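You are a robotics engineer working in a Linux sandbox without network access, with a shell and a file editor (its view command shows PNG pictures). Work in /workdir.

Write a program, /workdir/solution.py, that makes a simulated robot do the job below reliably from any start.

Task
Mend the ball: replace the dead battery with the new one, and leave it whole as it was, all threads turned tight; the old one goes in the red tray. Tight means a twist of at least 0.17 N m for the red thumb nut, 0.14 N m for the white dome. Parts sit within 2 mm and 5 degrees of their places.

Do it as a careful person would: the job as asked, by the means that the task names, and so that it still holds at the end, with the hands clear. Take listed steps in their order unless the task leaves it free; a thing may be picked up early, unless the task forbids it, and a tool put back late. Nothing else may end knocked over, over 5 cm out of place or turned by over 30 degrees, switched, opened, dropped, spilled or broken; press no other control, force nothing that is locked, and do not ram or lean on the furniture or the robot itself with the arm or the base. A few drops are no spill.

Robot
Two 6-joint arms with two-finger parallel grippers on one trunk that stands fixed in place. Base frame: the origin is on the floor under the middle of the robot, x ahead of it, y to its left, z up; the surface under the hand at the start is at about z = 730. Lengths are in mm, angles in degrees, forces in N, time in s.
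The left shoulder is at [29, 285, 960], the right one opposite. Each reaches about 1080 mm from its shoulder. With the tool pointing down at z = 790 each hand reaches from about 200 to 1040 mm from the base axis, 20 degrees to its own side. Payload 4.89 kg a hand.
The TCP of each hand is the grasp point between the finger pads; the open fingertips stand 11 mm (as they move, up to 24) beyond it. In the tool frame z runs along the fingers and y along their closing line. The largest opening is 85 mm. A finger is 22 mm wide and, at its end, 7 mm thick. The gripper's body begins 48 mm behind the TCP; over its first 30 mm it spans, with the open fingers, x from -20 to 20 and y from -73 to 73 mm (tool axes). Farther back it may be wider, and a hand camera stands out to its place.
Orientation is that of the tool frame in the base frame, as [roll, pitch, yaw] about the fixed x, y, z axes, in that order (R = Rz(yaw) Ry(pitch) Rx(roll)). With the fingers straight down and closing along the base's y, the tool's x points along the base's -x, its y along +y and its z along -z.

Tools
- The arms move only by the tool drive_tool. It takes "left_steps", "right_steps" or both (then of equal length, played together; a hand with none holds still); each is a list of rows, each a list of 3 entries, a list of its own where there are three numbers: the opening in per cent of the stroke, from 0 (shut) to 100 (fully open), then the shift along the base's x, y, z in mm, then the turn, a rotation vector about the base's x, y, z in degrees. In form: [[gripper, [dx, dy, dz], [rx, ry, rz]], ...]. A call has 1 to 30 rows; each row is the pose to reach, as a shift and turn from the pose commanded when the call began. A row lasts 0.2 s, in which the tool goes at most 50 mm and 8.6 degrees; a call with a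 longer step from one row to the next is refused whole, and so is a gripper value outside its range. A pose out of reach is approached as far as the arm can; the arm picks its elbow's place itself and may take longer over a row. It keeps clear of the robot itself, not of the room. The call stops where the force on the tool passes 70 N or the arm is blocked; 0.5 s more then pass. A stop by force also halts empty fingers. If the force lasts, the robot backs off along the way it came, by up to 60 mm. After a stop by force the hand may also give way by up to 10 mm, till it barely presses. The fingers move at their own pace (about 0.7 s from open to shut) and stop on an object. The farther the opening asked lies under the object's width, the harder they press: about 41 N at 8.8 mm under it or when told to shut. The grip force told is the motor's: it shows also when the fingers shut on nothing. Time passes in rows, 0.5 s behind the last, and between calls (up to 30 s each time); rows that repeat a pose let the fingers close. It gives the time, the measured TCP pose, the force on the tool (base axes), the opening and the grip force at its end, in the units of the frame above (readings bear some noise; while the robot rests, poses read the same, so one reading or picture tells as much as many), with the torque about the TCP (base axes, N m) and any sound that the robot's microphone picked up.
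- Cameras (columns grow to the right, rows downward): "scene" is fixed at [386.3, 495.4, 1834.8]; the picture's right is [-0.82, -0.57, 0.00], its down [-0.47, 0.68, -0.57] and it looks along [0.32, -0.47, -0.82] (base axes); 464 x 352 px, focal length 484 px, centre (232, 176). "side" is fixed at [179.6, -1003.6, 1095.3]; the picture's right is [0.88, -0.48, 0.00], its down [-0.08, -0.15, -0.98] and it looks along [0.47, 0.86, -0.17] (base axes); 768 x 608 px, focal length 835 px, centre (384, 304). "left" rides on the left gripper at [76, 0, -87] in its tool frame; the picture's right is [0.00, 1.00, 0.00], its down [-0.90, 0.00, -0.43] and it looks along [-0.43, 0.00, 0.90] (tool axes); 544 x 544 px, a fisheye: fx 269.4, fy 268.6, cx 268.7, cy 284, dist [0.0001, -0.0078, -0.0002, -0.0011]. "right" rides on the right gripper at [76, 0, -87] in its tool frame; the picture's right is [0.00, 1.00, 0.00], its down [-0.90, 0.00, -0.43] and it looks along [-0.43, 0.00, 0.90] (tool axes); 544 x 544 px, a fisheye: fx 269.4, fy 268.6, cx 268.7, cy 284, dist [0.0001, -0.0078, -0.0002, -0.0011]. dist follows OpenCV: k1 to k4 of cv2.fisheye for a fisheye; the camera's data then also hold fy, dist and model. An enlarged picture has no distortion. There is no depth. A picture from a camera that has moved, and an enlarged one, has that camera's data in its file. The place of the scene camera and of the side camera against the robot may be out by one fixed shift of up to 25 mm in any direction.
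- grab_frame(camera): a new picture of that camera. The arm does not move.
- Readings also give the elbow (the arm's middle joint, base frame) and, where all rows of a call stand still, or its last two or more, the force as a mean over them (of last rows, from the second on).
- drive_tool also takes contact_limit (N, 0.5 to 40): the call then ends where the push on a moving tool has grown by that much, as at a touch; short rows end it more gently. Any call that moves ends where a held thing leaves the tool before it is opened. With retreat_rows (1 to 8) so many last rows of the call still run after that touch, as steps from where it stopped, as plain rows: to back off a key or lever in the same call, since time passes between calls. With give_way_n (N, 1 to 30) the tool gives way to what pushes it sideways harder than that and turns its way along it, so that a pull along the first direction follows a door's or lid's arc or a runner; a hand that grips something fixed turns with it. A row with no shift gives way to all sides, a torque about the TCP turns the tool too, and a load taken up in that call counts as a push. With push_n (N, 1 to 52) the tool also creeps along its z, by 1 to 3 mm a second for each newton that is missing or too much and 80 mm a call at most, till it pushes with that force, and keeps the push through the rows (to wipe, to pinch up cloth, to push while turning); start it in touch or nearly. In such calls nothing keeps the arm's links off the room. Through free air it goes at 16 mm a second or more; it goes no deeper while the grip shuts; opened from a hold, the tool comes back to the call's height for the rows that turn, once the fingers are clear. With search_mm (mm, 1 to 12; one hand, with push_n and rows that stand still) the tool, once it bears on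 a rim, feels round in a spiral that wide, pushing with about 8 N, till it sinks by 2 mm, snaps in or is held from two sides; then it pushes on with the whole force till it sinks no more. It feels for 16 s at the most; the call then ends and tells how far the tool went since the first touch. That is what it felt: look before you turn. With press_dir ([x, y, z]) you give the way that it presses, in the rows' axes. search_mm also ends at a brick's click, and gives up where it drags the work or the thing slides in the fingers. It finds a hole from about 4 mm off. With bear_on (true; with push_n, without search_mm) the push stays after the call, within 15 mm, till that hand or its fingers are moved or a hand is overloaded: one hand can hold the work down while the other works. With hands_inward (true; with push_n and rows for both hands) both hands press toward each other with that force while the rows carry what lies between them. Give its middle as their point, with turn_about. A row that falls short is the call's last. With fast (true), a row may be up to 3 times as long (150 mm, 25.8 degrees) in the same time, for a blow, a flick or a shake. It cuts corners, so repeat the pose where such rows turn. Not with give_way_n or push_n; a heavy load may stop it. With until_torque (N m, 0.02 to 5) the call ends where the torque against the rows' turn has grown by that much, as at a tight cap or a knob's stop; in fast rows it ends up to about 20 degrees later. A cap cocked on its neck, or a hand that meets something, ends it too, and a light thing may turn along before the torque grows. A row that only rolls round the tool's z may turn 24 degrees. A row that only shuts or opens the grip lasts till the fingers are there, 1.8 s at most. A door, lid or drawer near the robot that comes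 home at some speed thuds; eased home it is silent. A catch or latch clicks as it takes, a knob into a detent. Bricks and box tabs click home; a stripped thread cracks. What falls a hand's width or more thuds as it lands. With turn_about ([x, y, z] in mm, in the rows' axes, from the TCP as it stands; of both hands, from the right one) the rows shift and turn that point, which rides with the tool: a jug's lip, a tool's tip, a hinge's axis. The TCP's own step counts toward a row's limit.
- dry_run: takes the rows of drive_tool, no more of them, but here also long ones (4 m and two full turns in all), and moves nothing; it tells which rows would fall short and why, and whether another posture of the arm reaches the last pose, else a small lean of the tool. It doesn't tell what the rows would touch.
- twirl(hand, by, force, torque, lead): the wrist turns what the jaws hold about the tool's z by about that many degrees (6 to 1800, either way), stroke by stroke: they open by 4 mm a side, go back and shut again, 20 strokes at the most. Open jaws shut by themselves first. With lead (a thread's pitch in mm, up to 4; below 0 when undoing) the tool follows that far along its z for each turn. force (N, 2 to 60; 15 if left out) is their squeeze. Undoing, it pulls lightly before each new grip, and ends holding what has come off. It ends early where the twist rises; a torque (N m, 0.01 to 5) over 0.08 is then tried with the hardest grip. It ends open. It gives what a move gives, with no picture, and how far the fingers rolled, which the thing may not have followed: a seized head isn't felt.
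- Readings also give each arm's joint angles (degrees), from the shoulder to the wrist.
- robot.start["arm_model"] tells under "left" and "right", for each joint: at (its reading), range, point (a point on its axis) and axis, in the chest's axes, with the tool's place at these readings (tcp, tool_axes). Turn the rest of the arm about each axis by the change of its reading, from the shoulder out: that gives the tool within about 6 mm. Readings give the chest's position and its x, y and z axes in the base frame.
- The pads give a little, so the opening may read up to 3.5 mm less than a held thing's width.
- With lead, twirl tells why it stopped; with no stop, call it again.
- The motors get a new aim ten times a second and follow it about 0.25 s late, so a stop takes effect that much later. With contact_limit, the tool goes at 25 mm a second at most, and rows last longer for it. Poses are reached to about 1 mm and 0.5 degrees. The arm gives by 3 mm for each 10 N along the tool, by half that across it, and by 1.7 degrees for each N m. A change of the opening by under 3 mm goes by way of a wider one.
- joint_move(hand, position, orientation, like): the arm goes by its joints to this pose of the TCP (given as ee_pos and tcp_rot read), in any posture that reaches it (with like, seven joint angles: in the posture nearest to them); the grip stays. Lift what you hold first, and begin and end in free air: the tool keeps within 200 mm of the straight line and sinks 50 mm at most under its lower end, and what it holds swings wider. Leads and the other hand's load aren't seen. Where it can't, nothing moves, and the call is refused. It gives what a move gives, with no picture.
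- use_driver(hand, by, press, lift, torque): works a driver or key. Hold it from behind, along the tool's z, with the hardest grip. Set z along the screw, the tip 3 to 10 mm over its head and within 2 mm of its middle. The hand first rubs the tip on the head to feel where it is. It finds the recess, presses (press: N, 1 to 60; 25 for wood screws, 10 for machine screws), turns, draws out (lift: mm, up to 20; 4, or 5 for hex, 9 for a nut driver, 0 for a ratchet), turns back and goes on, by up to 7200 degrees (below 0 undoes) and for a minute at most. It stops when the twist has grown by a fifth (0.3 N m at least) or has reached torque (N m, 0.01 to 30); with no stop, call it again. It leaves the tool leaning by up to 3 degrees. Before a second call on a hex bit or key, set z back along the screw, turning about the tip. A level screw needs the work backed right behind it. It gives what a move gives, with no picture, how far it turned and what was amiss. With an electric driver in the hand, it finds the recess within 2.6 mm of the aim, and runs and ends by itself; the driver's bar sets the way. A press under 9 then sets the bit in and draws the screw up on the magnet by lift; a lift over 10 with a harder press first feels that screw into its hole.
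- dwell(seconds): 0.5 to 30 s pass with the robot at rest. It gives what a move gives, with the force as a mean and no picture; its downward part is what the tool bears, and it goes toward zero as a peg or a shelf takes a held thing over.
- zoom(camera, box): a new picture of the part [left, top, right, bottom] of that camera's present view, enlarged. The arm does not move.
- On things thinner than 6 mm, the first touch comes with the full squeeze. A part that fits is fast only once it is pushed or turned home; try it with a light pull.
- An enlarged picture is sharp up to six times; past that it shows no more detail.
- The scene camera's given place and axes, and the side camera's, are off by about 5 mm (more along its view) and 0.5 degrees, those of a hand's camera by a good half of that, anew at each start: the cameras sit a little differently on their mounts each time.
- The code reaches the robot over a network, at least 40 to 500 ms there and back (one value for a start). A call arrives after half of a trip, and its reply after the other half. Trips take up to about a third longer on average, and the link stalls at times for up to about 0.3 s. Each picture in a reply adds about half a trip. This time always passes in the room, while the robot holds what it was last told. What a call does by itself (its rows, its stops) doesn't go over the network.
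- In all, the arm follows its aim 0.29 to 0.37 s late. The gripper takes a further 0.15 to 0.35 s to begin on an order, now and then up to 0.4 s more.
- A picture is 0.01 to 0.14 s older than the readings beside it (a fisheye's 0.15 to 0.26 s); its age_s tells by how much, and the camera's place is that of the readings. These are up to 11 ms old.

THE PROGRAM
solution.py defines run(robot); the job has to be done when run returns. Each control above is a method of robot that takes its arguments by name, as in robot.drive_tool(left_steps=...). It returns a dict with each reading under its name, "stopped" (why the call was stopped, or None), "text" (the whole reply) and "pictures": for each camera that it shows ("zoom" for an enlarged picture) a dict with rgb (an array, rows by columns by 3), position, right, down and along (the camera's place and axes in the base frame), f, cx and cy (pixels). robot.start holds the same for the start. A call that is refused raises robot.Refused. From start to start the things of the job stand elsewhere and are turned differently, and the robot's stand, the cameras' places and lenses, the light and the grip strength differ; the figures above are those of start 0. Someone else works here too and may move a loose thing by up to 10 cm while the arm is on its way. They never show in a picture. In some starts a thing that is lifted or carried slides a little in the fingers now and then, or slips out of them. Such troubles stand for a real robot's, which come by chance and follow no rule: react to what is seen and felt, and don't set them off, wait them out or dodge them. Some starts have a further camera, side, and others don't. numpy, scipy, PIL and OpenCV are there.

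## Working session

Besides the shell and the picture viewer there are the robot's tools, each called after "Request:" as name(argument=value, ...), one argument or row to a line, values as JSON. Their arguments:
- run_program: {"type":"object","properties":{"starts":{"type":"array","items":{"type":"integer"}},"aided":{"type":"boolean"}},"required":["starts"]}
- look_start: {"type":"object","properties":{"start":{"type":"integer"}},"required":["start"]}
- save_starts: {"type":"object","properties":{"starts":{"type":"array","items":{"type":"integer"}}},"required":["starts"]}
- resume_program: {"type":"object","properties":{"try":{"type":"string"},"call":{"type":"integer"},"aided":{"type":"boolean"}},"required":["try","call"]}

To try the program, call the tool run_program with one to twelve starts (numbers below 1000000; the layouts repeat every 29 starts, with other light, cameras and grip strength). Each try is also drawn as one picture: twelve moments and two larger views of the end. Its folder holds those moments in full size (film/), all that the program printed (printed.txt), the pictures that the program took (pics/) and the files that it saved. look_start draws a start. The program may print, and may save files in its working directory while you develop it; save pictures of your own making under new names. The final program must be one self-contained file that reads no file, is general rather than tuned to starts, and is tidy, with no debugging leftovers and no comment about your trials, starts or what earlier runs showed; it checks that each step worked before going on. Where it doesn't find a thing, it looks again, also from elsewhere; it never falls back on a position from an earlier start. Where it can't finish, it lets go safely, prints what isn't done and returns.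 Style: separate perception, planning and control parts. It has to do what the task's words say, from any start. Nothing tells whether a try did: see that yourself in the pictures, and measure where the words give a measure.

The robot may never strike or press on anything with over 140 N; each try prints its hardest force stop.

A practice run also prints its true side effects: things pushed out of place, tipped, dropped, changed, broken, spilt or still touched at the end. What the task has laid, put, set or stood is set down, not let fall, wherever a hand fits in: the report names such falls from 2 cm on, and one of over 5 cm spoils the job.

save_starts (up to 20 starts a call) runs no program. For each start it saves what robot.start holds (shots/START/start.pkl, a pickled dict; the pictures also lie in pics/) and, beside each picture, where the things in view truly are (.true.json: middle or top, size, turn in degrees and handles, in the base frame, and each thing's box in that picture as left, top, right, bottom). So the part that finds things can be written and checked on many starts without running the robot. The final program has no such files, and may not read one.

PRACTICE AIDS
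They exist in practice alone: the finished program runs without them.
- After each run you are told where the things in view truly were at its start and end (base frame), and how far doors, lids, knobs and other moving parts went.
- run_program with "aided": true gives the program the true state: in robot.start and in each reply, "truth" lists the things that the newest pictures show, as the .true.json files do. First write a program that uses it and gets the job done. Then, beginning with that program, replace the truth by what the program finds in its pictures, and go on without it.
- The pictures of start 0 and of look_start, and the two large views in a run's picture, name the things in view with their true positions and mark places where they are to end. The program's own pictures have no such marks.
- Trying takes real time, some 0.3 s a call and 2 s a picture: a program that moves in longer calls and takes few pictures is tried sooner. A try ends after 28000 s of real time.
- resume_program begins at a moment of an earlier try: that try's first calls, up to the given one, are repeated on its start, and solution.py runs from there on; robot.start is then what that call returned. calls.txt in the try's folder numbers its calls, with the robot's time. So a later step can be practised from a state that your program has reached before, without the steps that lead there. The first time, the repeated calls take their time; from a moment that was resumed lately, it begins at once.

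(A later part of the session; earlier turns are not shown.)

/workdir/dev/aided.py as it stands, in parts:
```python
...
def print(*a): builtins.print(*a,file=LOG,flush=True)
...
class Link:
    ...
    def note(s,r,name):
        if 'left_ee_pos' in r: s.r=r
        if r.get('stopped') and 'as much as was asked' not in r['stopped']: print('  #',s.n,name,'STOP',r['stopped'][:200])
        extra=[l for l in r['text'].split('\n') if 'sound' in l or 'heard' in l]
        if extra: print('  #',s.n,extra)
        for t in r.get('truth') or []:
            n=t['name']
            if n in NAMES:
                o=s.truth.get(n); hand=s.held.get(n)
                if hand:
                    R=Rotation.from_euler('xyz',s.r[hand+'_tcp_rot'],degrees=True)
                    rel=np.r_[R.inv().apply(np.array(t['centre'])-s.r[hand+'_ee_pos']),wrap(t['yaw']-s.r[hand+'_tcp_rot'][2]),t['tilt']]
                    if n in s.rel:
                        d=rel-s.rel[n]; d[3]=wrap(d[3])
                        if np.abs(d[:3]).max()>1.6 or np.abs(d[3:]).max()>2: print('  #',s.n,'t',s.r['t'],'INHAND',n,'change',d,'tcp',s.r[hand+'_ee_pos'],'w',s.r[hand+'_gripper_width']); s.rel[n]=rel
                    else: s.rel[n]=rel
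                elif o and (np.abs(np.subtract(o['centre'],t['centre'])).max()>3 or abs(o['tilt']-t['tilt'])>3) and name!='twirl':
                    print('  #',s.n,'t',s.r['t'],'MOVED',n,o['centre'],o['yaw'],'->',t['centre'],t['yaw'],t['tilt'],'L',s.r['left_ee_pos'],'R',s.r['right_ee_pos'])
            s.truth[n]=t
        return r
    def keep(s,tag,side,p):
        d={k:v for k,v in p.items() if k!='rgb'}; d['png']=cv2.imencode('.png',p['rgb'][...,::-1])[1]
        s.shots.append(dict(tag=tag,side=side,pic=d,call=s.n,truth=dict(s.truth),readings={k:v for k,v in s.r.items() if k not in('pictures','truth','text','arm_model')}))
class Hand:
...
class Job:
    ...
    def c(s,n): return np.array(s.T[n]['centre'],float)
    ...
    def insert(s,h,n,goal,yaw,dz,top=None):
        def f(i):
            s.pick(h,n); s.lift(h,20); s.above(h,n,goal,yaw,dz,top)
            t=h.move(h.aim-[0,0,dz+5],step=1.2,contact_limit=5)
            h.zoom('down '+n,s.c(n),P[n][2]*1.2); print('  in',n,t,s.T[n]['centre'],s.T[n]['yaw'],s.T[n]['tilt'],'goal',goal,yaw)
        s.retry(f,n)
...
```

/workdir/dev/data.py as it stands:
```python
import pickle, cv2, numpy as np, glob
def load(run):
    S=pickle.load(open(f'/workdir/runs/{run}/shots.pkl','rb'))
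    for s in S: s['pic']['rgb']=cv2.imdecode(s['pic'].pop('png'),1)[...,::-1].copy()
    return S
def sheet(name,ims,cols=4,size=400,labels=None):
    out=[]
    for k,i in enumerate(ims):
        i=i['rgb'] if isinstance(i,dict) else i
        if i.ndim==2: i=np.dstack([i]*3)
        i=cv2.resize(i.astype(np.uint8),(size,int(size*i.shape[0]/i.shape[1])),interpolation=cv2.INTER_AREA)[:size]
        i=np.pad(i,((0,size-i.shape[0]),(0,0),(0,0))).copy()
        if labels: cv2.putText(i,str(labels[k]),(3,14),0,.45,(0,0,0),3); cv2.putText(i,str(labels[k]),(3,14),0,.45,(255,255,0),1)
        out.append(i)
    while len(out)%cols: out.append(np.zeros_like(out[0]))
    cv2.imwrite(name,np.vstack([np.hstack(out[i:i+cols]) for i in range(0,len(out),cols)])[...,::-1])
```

View /tmp/v/a.png

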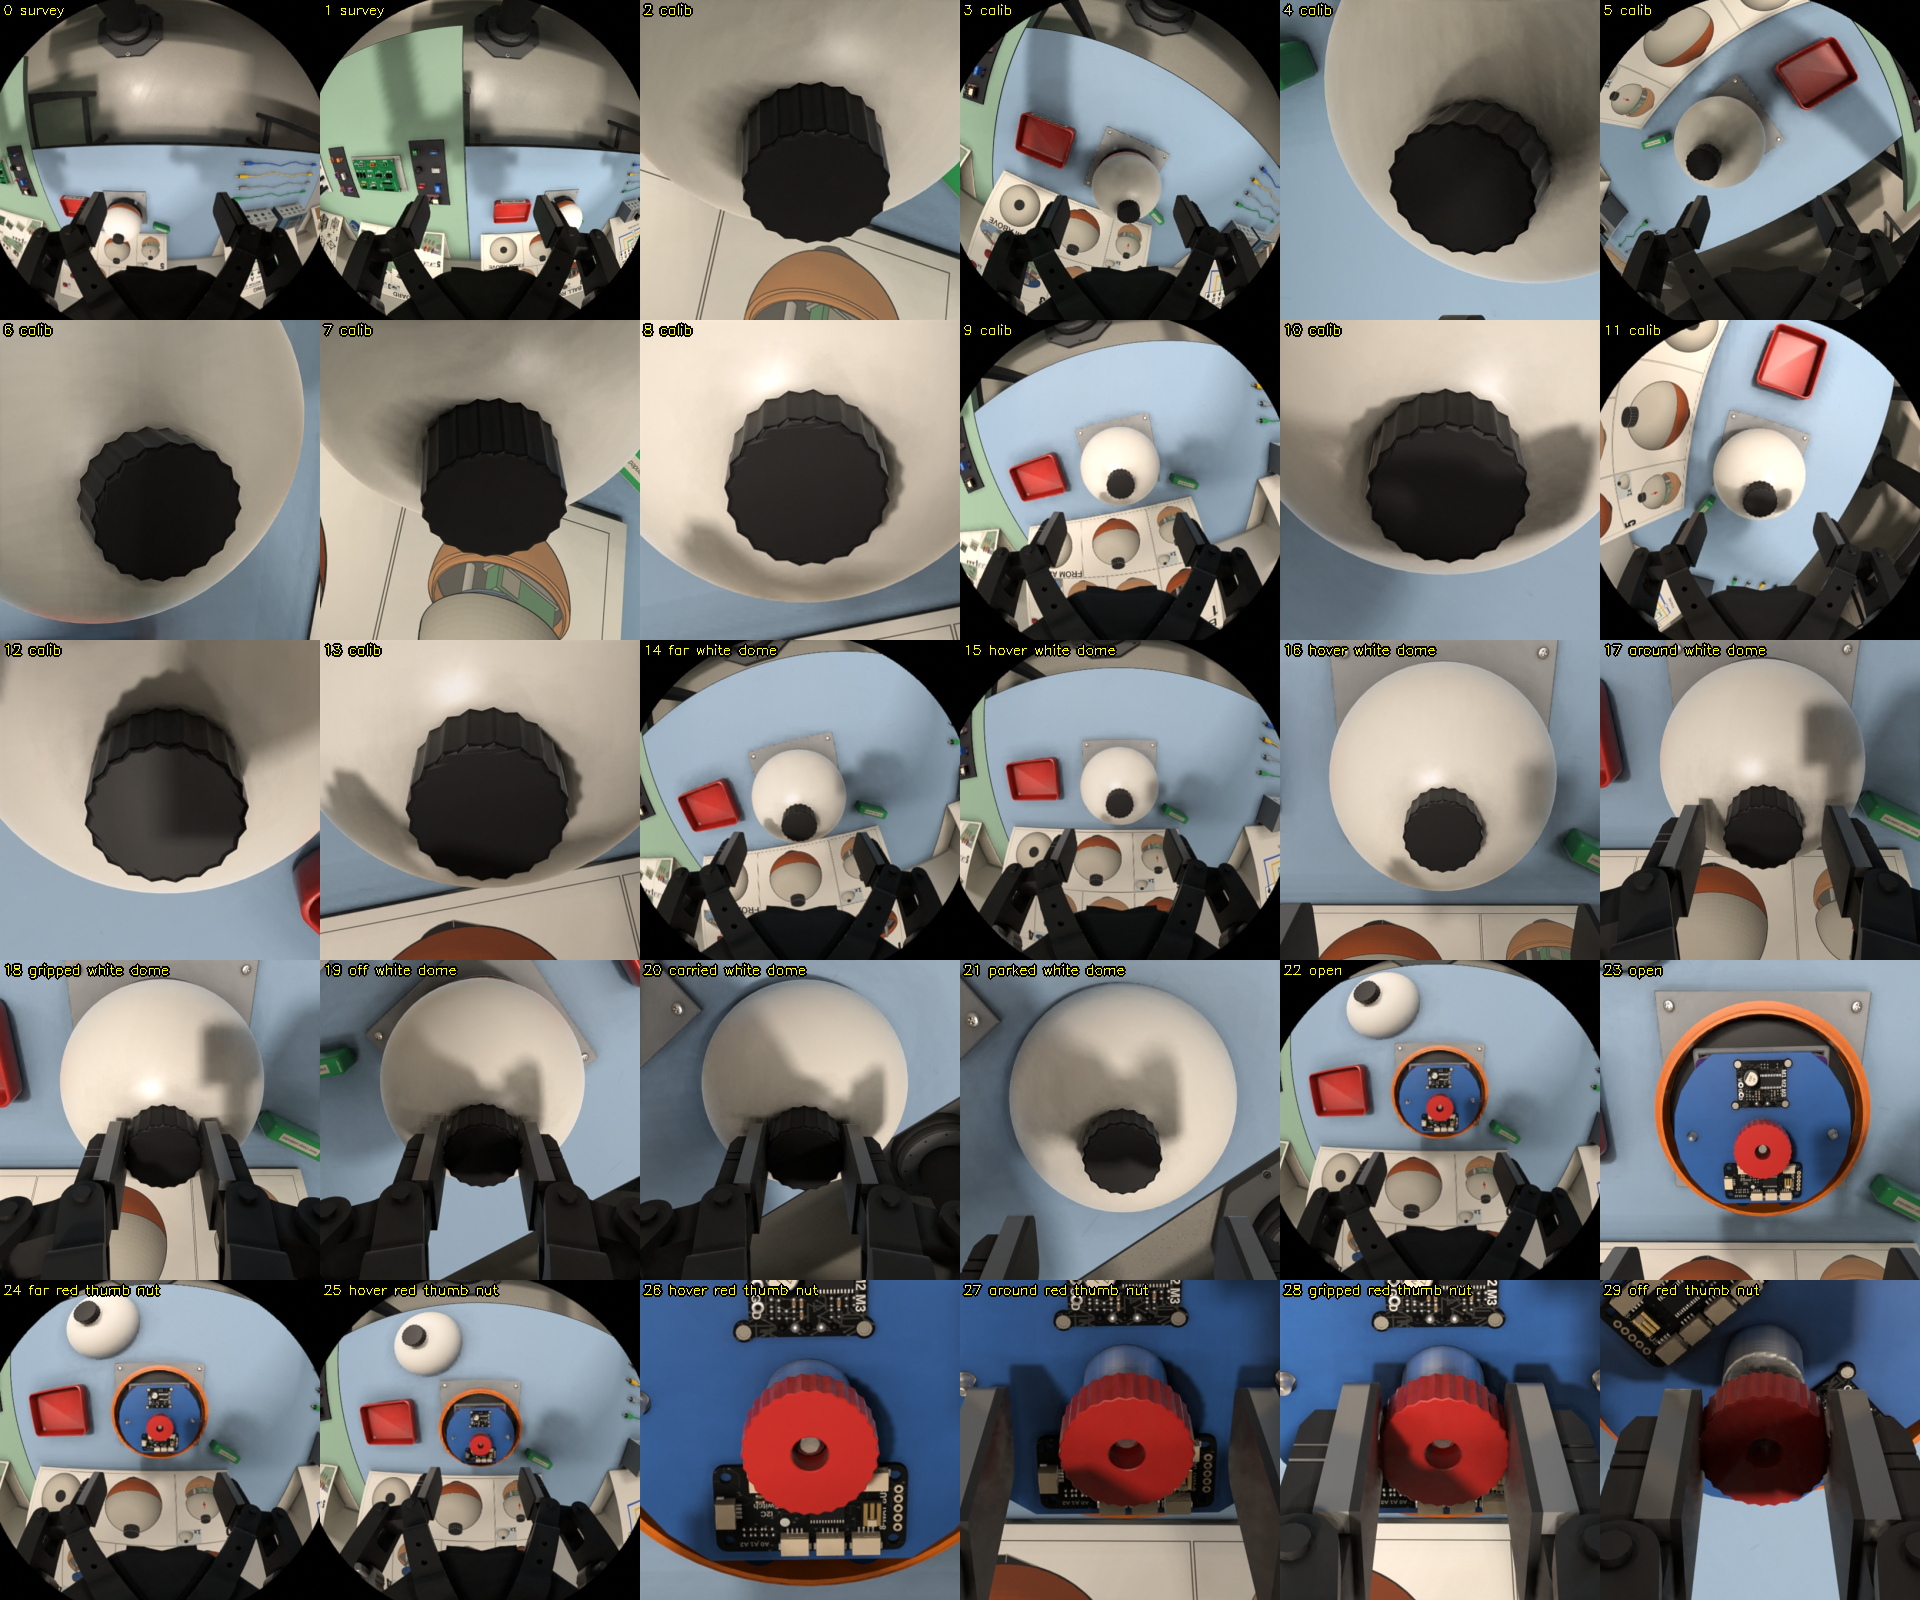

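View /tmp/v/b.png

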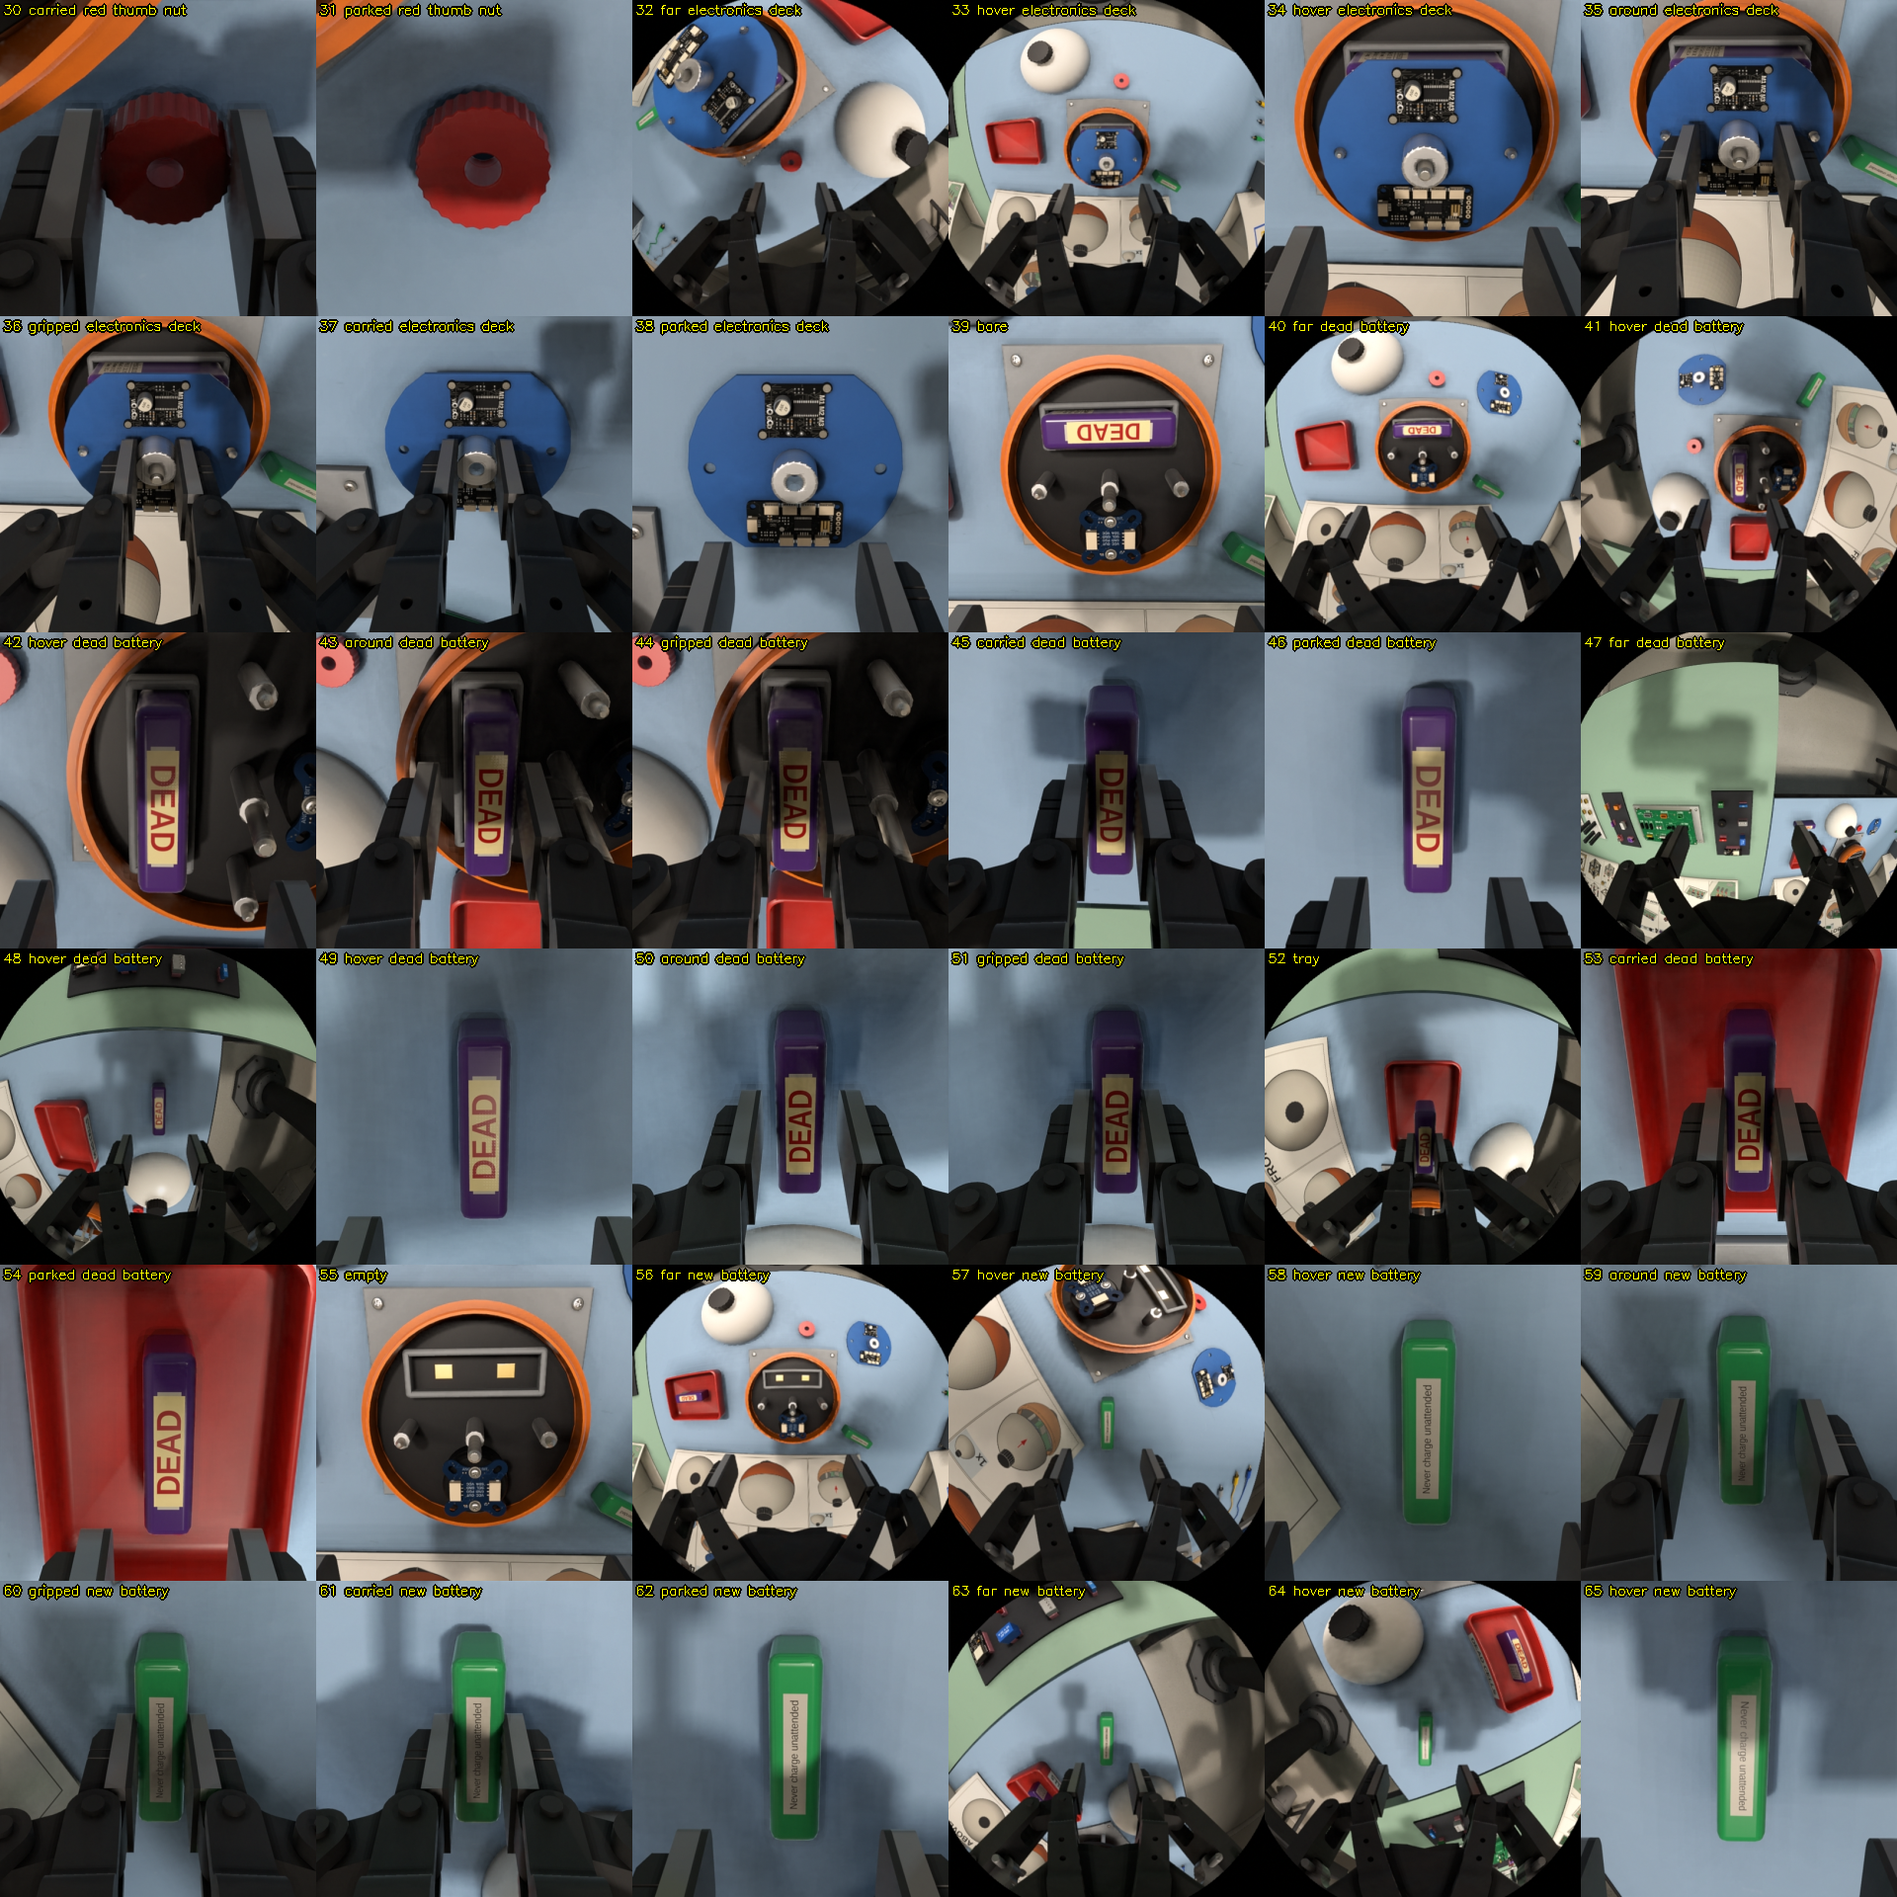

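View /tmp/v/c.png

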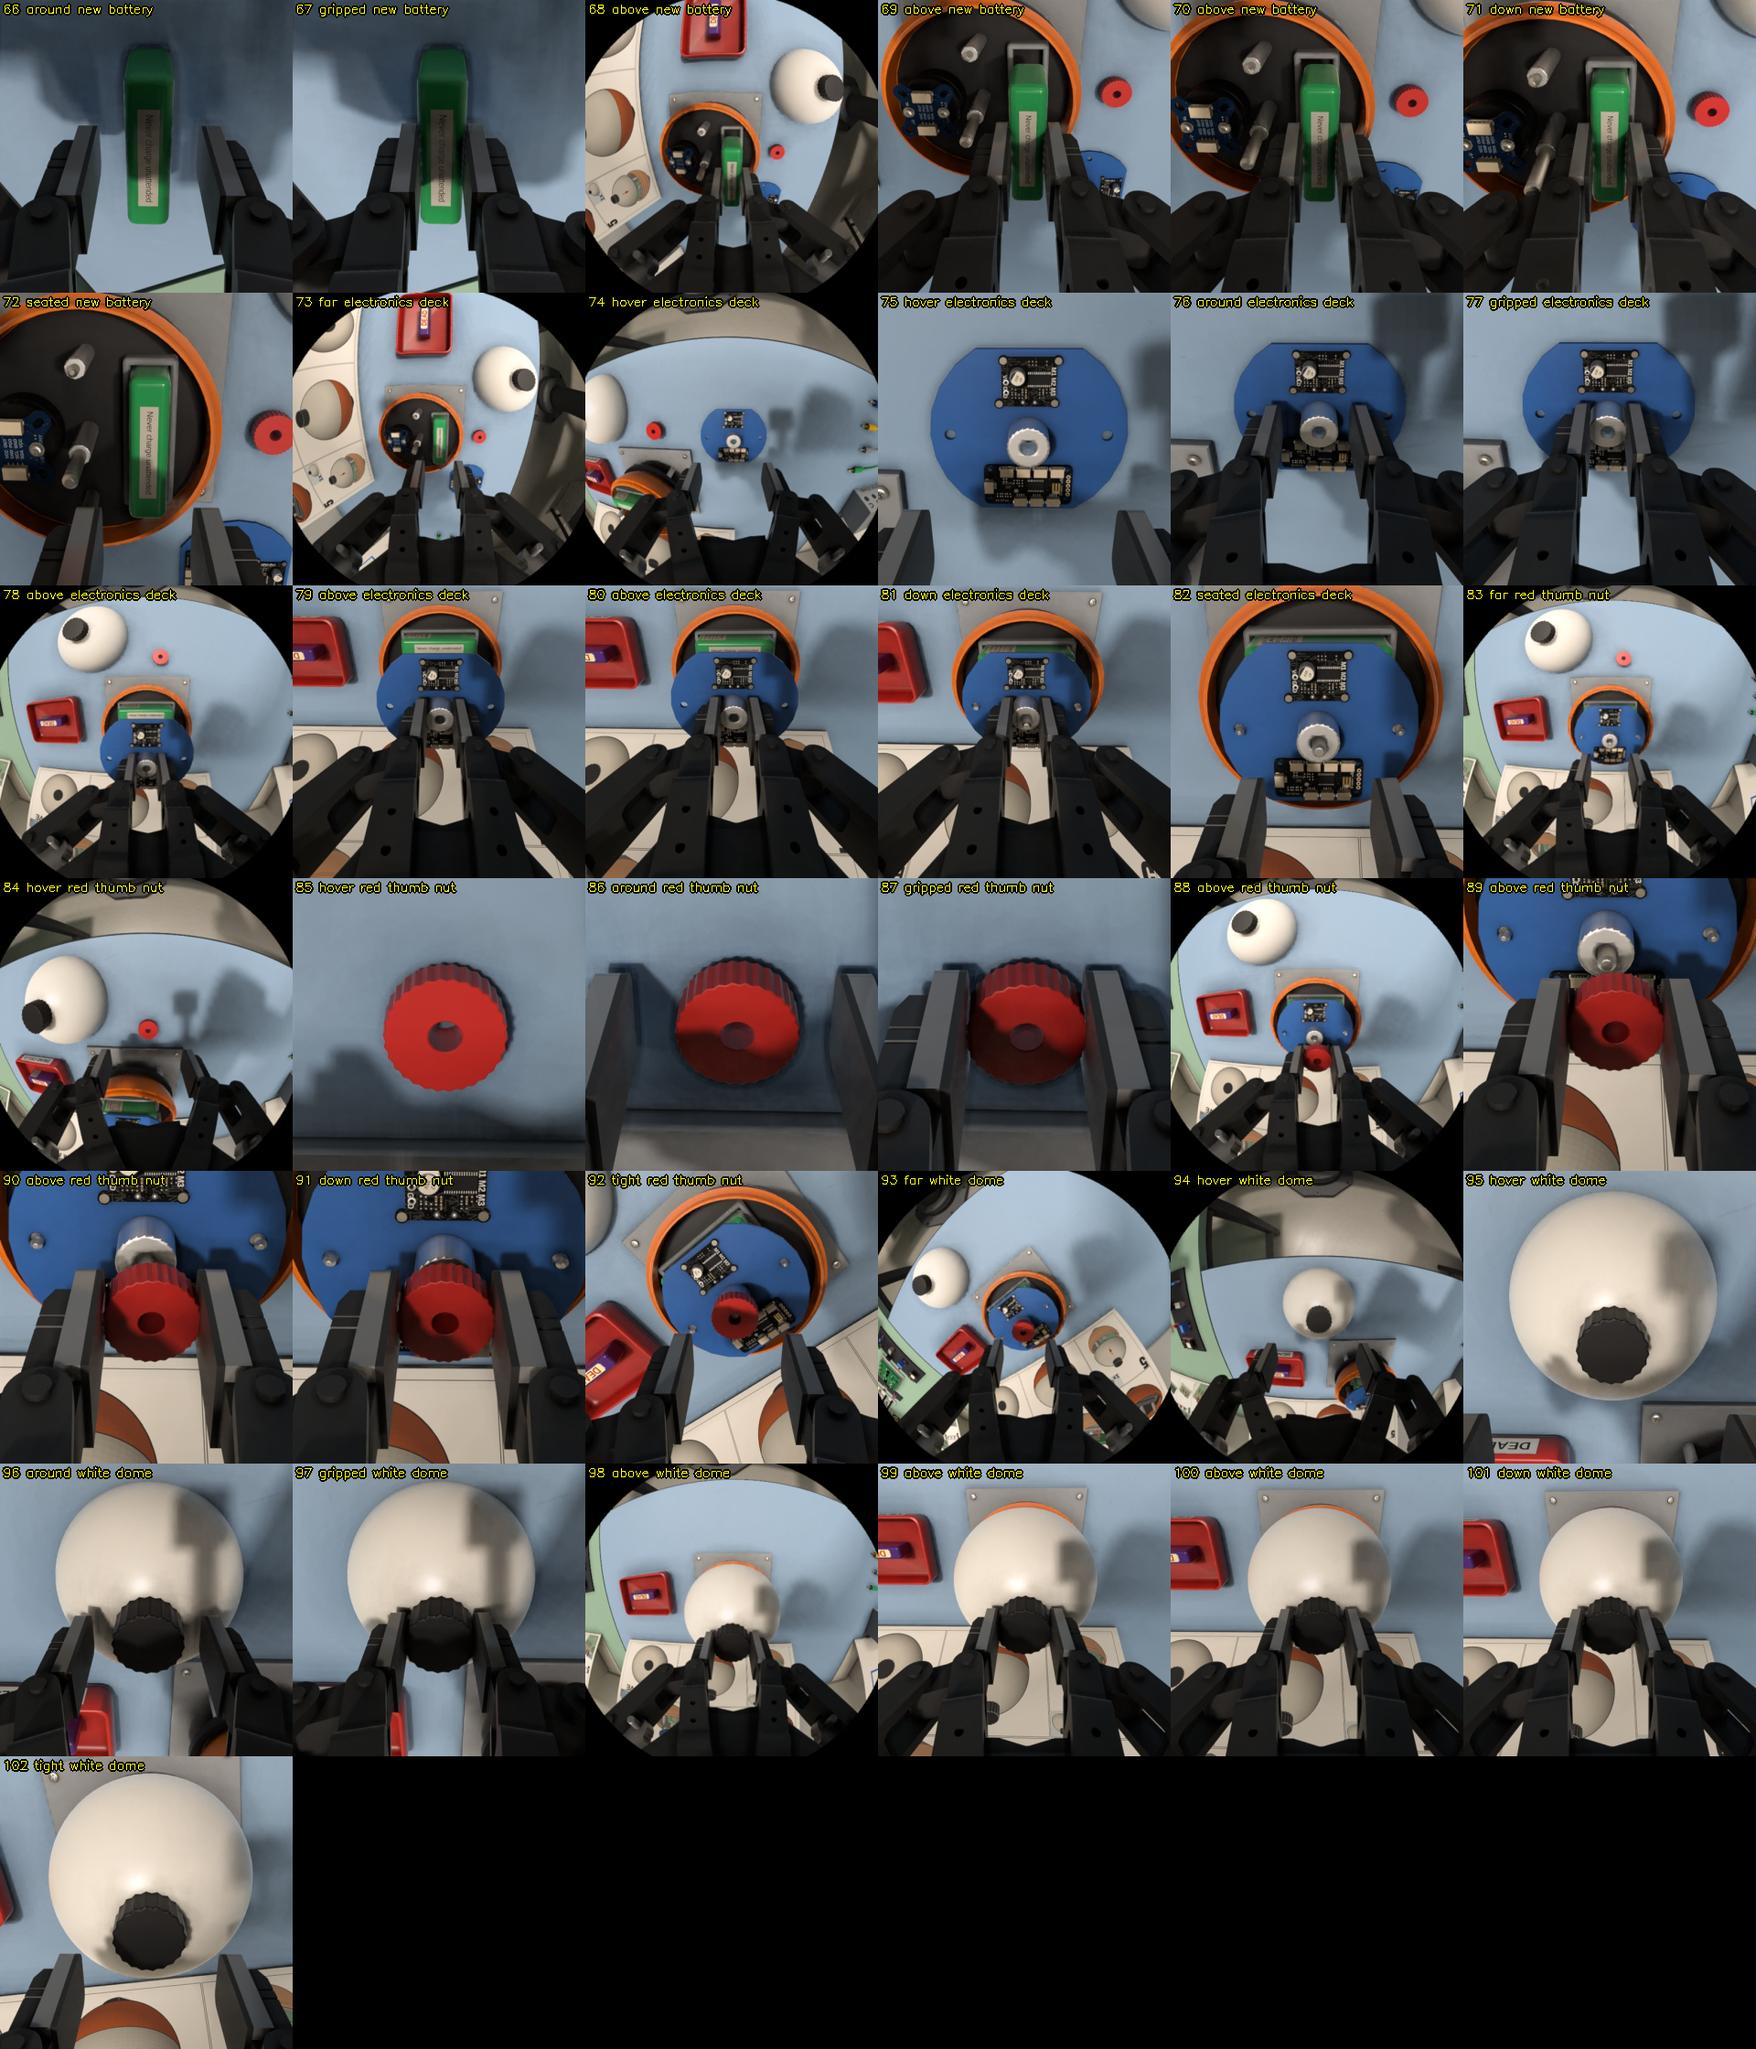

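```bash
cd /workdir; mkdir -p src; cat > src/a_geometry.py <<'E'
import itertools
from dataclasses import dataclass

import cv2
import numpy as np
from scipy.ndimage import map_coordinates
from scipy.optimize import least_squares
from scipy.spatial.transform import Rotation


# ======================================================================== geometry
# A pose is a 4 x 4 matrix. Lengths are in mm, angles in degrees.

def pose(position=(0, 0, 0), rotation=np.eye(3)):
    matrix = np.eye(4)
    matrix[:3, :3], matrix[:3, 3] = rotation, position
    return matrix


def turn(axes, *angles):
    """A rotation about fixed axes, in the order given."""
    return Rotation.from_euler(axes, np.squeeze(angles), degrees=True).as_matrix()


def apply(frame, points):
    return np.asarray(points, float) @ frame[:3, :3].T + frame[:3, 3]


def nudged(frame, change):
    """The pose shifted and turned in its own axes by six numbers."""
    return frame @ pose(change[:3], Rotation.from_rotvec(np.radians(change[3:])).as_matrix())


def wrap(angle):
    return (angle + 180) % 360 - 180


def yaw_of(frame):
    return np.degrees(np.arctan2(frame[1, 0], frame[0, 0]))


def tilt_of(frame):
    return np.degrees(np.arccos(np.clip(frame[2, 2], -1, 1)))


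def gap(a, b):
    """The level distance between two points."""
    return np.hypot(a[0] - b[0], a[1] - b[1])


def ring(radius, z, count=48):
    angle = np.arange(count) * 2 * np.pi / count
    return np.c_[radius * np.cos(angle), radius * np.sin(angle), np.full(count, float(z))]


def rounded_box(size, radius):
    corners = np.array(list(itertools.product((-1, 1), repeat=3)))
    bulge = np.array([d for d in itertools.product((0, 1, 2), repeat=3) if any(d)], float)
    bulge *= radius / np.linalg.norm(bulge, axis=1, keepdims=True)
    return (corners[:, None] * (np.array(size) / 2 - radius + bulge)).reshape(-1, 3)
E
python3 -c "
import sys; sys.path.insert(0,'dev')
from data import *
ims=[];lab=[]
for r,tags in [('014_start15',['hover electronics deck','seated electronics deck']),('014_start20',['parked electronics deck','parked red thumb nut','empty']),('014_start6',['slip red thumb nut','bare'])]:
  S=load(r)
  for t in tags:
    m=[s for s in S if s['tag']==t]
    if m: ims.append(m[-1]['pic']); lab.append(t)
sheet('/tmp/v/a.png',ims[:6],3,544,lab)
"; ls runs/014_start15 runs/014_start15/pics | head -20; cat runs/014_start15/printed.txt | head
```

```text
runs/014_start15:
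calls.txt
film
film.png
log.txt
pics
printed.txt
shots.pkl
solution.py

runs/014_start15/pics:
000_left.json
000_left.png
000_right.json
000_right.png
000_scene.json
000_scene.png
000_side.json
000_side.png
003_left.json
```

View /tmp/v/a.png

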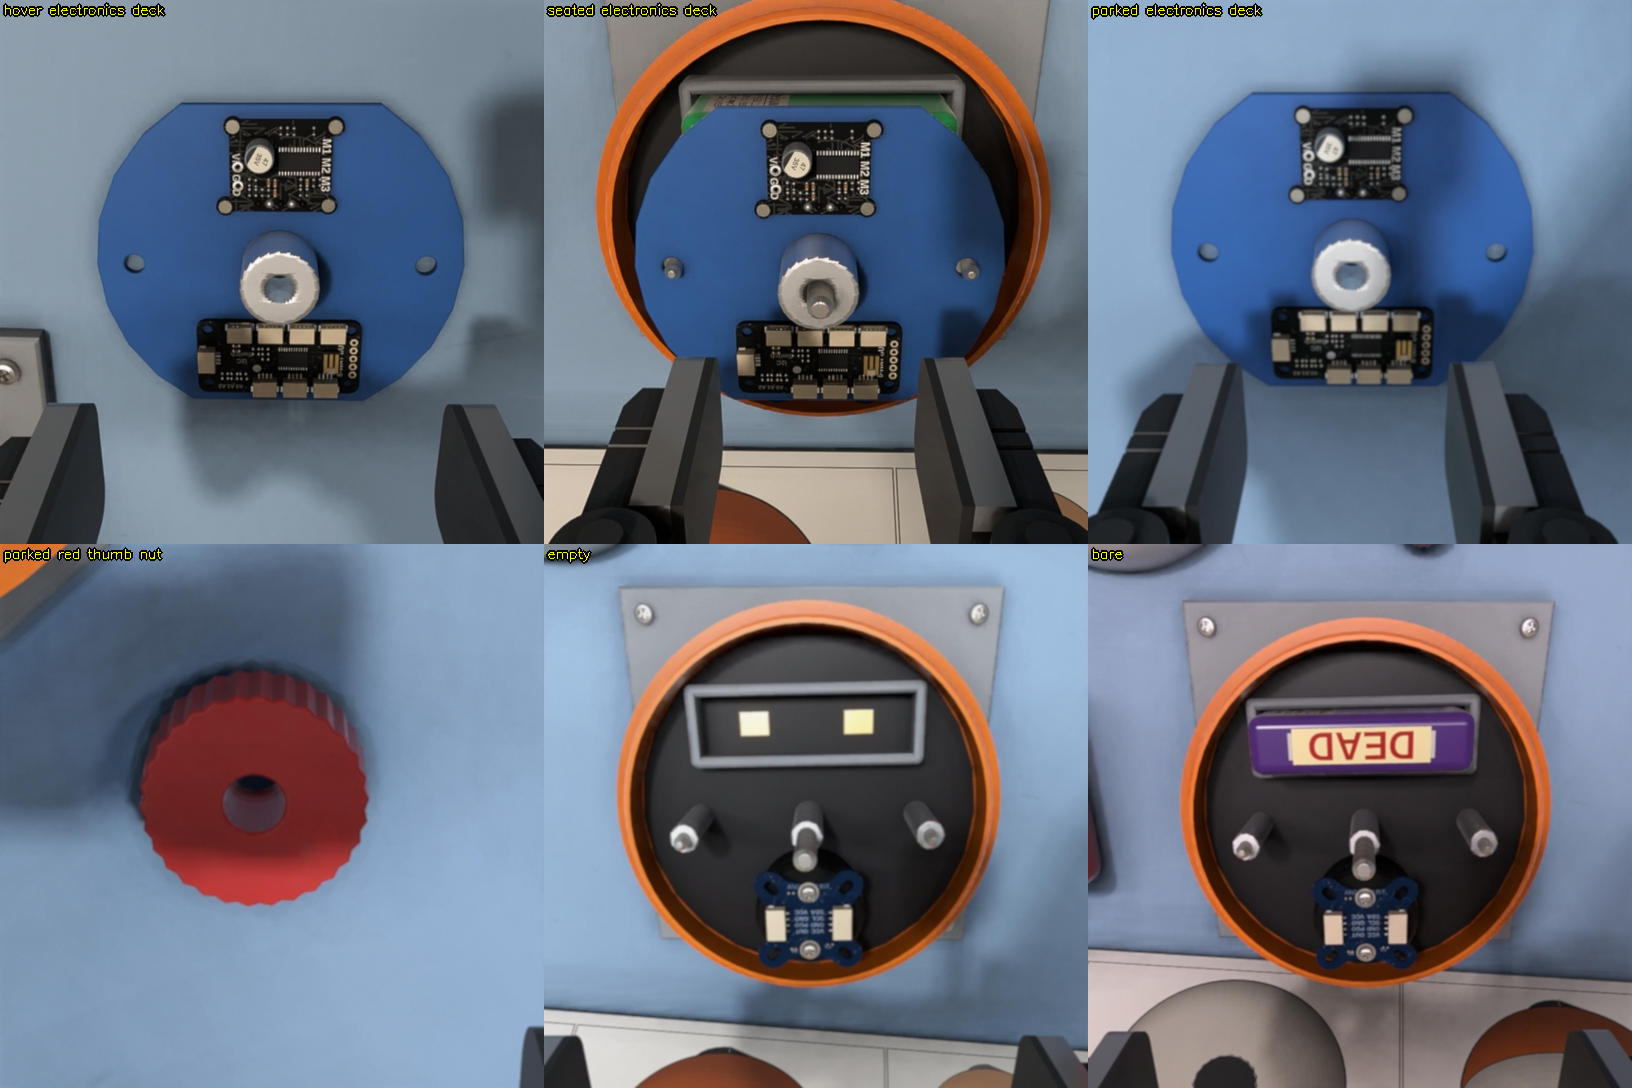

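```bash
cd /workdir; cat > dev/p0.py <<'E'
import sys; sys.path.insert(0,'/workdir/dev')
exec(open('/workdir/src/a_geometry.py').read())
from data import *
np.set_printoptions(precision=2,suppress=True,linewidth=200)
def fingertip(opening): return np.interp(opening,(17,34,60,85),(24.2,23.0,18.9,10.9))
def camera_pose(d): return pose(d['position'],Rotation.from_matrix(np.array([d['right'],d['down'],d['along']]).T).as_matrix())
class Picture:
    def __init__(self,data,tool,camera,opening):
        self.rgb=data['rgb']; self.tool=tool; self.camera=camera; self.opening=opening
        self.focal=np.array([data['f'],data.get('fy',data['f'])]); self.centre=np.array([data['cx'],data['cy']])
        self.dist=data['dist'] if data.get('model')=='fisheye' else None
        self.log=np.log(cv2.GaussianBlur(self.rgb.astype(np.float32),(0,0),.8)+6)
    def project(self,points,camera=None):
        camera=self.camera if camera is None else camera
        d=(np.asarray(points,float)-camera[:3,3])@camera[:3,:3]
        if self.dist is None: return self.centre+self.focal*d[...,:2]/d[...,2:]
        r=np.linalg.norm(d[...,:2],axis=-1,keepdims=True); t=np.arctan2(r,d[...,2:])
        return self.centre+self.focal*d[...,:2]/np.maximum(r,1e-9)*t*np.polyval([*self.dist[::-1],1],t*t)
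    def rays(self,pixels):
        d=(np.asarray(pixels,float)-self.centre)/self.focal
        if self.dist is None: d=np.concatenate([d,np.ones_like(d[...,:1])],-1)
        else:
            r=np.maximum(np.linalg.norm(d,axis=-1,keepdims=True),1e-9); t=r
            for _ in range(3): t=r/np.polyval([*self.dist[::-1],1],t*t)
            d=np.concatenate([d/r*np.sin(t),np.cos(t)],-1)
        return d@self.camera[:3,:3].T
    def on_level(self,pixels,z):
        r=self.rays(pixels); c=self.camera[:3,3]
        return c+r*(z-c[2])/np.minimum(r[...,2:],-1e-3)
    def hidden(self,pixels,margin=1.5):
        r=self.rays(pixels)@self.tool[:3,:3]; c=apply(np.linalg.inv(self.tool),self.camera[:3,3])
        out=np.zeros(r.shape[:-1],bool); tip=fingertip(self.opening)
        for x in (12,4,-4,-12):
            p=c+r*(x-c[0])/np.minimum(r[...,:1],-1e-3); y=np.abs(p[...,1]); back=tip-p[...,2]
            outer=np.interp(back,(0,8,25,45,70),self.opening/2+np.array([9,14,20,40,60]))
            out|=(back>-margin)&(y<outer+margin)&((y>self.opening/2-margin)|(back>55))
        return out
    def scale(self,point): return self.focal[0]/((point-self.camera[:3,3])@self.camera[:3,2] if self.dist is None else np.linalg.norm(point-self.camera[:3,3]))
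def sample(image,pixels): return map_coordinates(image,[pixels[...,1],pixels[...,0]],order=1,mode='nearest')
def outline(picture,vertices,place,count=120):
    flat=picture.project(apply(place,vertices))
    order=cv2.convexHull(flat.astype(np.float32),returnPoints=False)[:,0]; order=np.r_[order,order[0]]
    step=np.diff(flat[order],axis=0); length=np.linalg.norm(step,axis=1); run=np.r_[0,np.cumsum(length)]
    at=(np.arange(count)+.5)/count*run[-1]; k=np.searchsorted(run,at)-1; share=((at-run[k])/length[k])[:,None]
    points=vertices[order[k]]*(1-share)+vertices[order[k+1]]*share
    return points,np.c_[step[k,1],-step[k,0]]/length[k,None]
def edges(picture,score,vertices,place,reach):
    points,normals=outline(picture,vertices,place); pixels=picture.project(apply(place,points)); scale=picture.scale(place[:3,3])
    along=np.arange(-reach-.6,reach+.61,.1); line=pixels[:,None]+normals[:,None]*along[:,None]*scale
    values=sample(score,line); kernel=np.r_[np.ones(6),0,-np.ones(6)]/6
    drop=np.lib.stride_tricks.sliding_window_view(values,13,axis=1)@kernel; along=along[6:-6]
    best=np.argmax(drop*np.exp(-.5*(along/reach)**2),axis=1); n=np.arange(len(best))
    near=np.clip(best[:,None]+np.arange(-3,4),0,len(along)-1); w=np.maximum(drop[n[:,None],near]-.6*drop[n,best][:,None],0)+1e-9
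    off=(w*along[near]).sum(1)/w.sum(1); found=pixels+normals*off[:,None]*scale
    seen=(pixels>3).all(1)&(pixels<np.array(score.shape[::-1])-4).all(1)&~picture.hidden(pixels)&~picture.hidden(found)
    return points[seen],normals[seen]/scale,found[seen],drop[n,best][seen]
MOUNT={}
def pictures(run):
    S=load(run); import json
    for s in S:
        side=s['side']; cam=camera_pose(s['pic']); r=s['readings']
        if side not in MOUNT: MOUNT[side]=np.linalg.inv(pose(r[side+'_ee_pos'],turn('xyz',*r[side+'_tcp_rot'])))@cam
        s['P']=Picture(s['pic'],cam@np.linalg.inv(MOUNT[side]),cam,r[side+'_gripper_width'])
    return S
def dark(p): return -np.log(np.exp(p.log).mean(2))
def calibrate(pics,top,dims=(15.7,14),free=False):
    x=np.r_[top[:2],np.zeros(6),dims]
    V=lambda d: np.r_[ring(d[0],0),ring(d[0],-d[1])]
    base=[p.camera.copy() for p in pics]
    for reach in (7,4,2,1.5,1.5):
        place=pose([*x[:2],top[2]]); E=[]
        for p,b in zip(pics,base):
            p.camera=nudged(b,x[2:8]); E.append(edges(p,dark(p),V(x[8:]),place,reach))
        d0=x[8:].copy()
        def res(x):
            k=np.r_[x[8]/d0[0],x[8]/d0[0],x[9]/d0[1]]
            r=[((p.project(e[0]*k+[*x[:2],top[2]],nudged(b,x[2:8]))-e[2])*e[1]).sum(1)*(e[3]>.15) for p,b,e in zip(pics,base,E)]
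            r=np.concatenate(r); s=reach/5
            return np.r_[np.sign(r)*s*np.sqrt(np.log1p((r/s)**2)),x[2:8]/[3,3,3,.3,.3,.3]*.5,(x[8:]-dims)*(0.01 if free else 100)]
        o=least_squares(res,x); x=o.x
    return x,np.sqrt(np.mean(o.fun[:-8]**2)),E
RUNS=['012_start1','012_start4','014_start6','014_start7','014_start8','014_start12','014_start15','014_start20']
E
cat > /tmp/t1.py <<'E'
exec(open('/workdir/dev/p0.py').read())
ims=[]
for run in RUNS:
    MOUNT.clear(); S=pictures(run)
    for side in('left','right'):
        C=[s for s in S if s['tag']=='calib' and s['side']==side and s['P'].dist is None]
        if not C: continue
        top=np.array(C[0]['truth']['white dome']['centre'])+[0,0,37]
        x,rms,E=calibrate([s['P'] for s in C],top,free=True)
        print(run,side,len(C),'xy err',x[:2]-top[:2],'mount',x[2:8],'dims',x[8:],'rms %.2f'%rms)
        for s,e in list(zip(C,E))[1:2]:
            im=s['P'].rgb.copy()
            for q in e[2]: cv2.circle(im,tuple(int(v) for v in q),2,(0,255,0),-1)
            ims.append(im)
sheet('/tmp/v/a.png',ims,6,272)
E
python3 /tmp/t1.py
```

```text
012_start1 left 4 xy err [1.13 0.8 ] mount [-1.12 -0.96  0.44  0.04 -0.13 -0.06] dims [15.65 15.59] rms 0.24
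012_start1 right 4 xy err [ 0.15 -0.22] mount [-0.21 -0.08 -2.13  0.08 -0.08 -0.03] dims [15.52 16.08] rms 0.24
012_start4 left 4 xy err [0.78 0.89] mount [ 2.32  2.7   1.52  0.29 -0.02 -0.03] dims [15.49 15.66] rms 0.23
012_start4 right 4 xy err [ 0.19 -0.07] mount [ 0.95 -2.49 -2.65  0.21 -0.47 -0.25] dims [15.51 15.71] rms 0.23
014_start6 left 4 xy err [-0.45  1.18] mount [-0.46  0.69 -0.28  0.07 -0.   -0.04] dims [15.71 15.93] rms 0.24
014_start6 right 4 xy err [0.37 0.05] mount [-0.9  -0.14  1.92  0.03 -0.13 -0.05] dims [15.49 16.06] rms 0.23
014_start7 left 4 xy err [1.06 0.5 ] mount [ 0.3   0.67  1.16 -0.06 -0.03 -0.02] dims [15.53 15.95] rms 0.24
014_start7 right 4 xy err [ 0.25 -0.43] mount [ 1.79  1.71  1.91 -0.08  0.04 -0.01] dims [15.37 15.84] rms 0.23
014_start8 left 4 xy err [-0.66  0.68] mount [-0.45 -2.04  3.85 -0.12 -0.41 -0.2 ] dims [15.65 15.74] rms 0.24
014_start8 right 4 xy err [0.12 0.14] mount [ 2.68  1.4  -3.58  0.16 -0.   -0.05] dims [15.43 15.96] rms 0.23
014_start12 left 4 xy err [-0.03  0.88] mount [ 1.84  0.31  3.95 -0.09  0.02  0.  ] dims [15.6  15.79] rms 0.23
014_start12 right 4 xy err [-0.06 -0.25] mount [-1.29  3.61  0.48 -0.13 -0.04 -0.01] dims [15.37 15.85] rms 0.23
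014_start15 left 4 xy err [-0.54 -0.63] mount [-0.82 -0.18  5.97 -0.17 -0.39 -0.16] dims [15.46 15.23] rms 0.23
014_start15 right 4 xy err [-1.24 -0.71] mount [-3.69 -1.61  3.41  0.27  0.19 -0.01] dims [15.26 15.32] rms 0.23
014_start20 left 4 xy err [-0.92  0.15] mount [ 1.72  3.3   1.44 -0.11  0.34  0.15] dims [15.54 15.84] rms 0.23
014_start20 right 4 xy err [0.38 0.53] mount [ 0.67 -3.1   6.87 -0.04 -0.01  0.05] dims [15.98 16.34] rms 0.22
```

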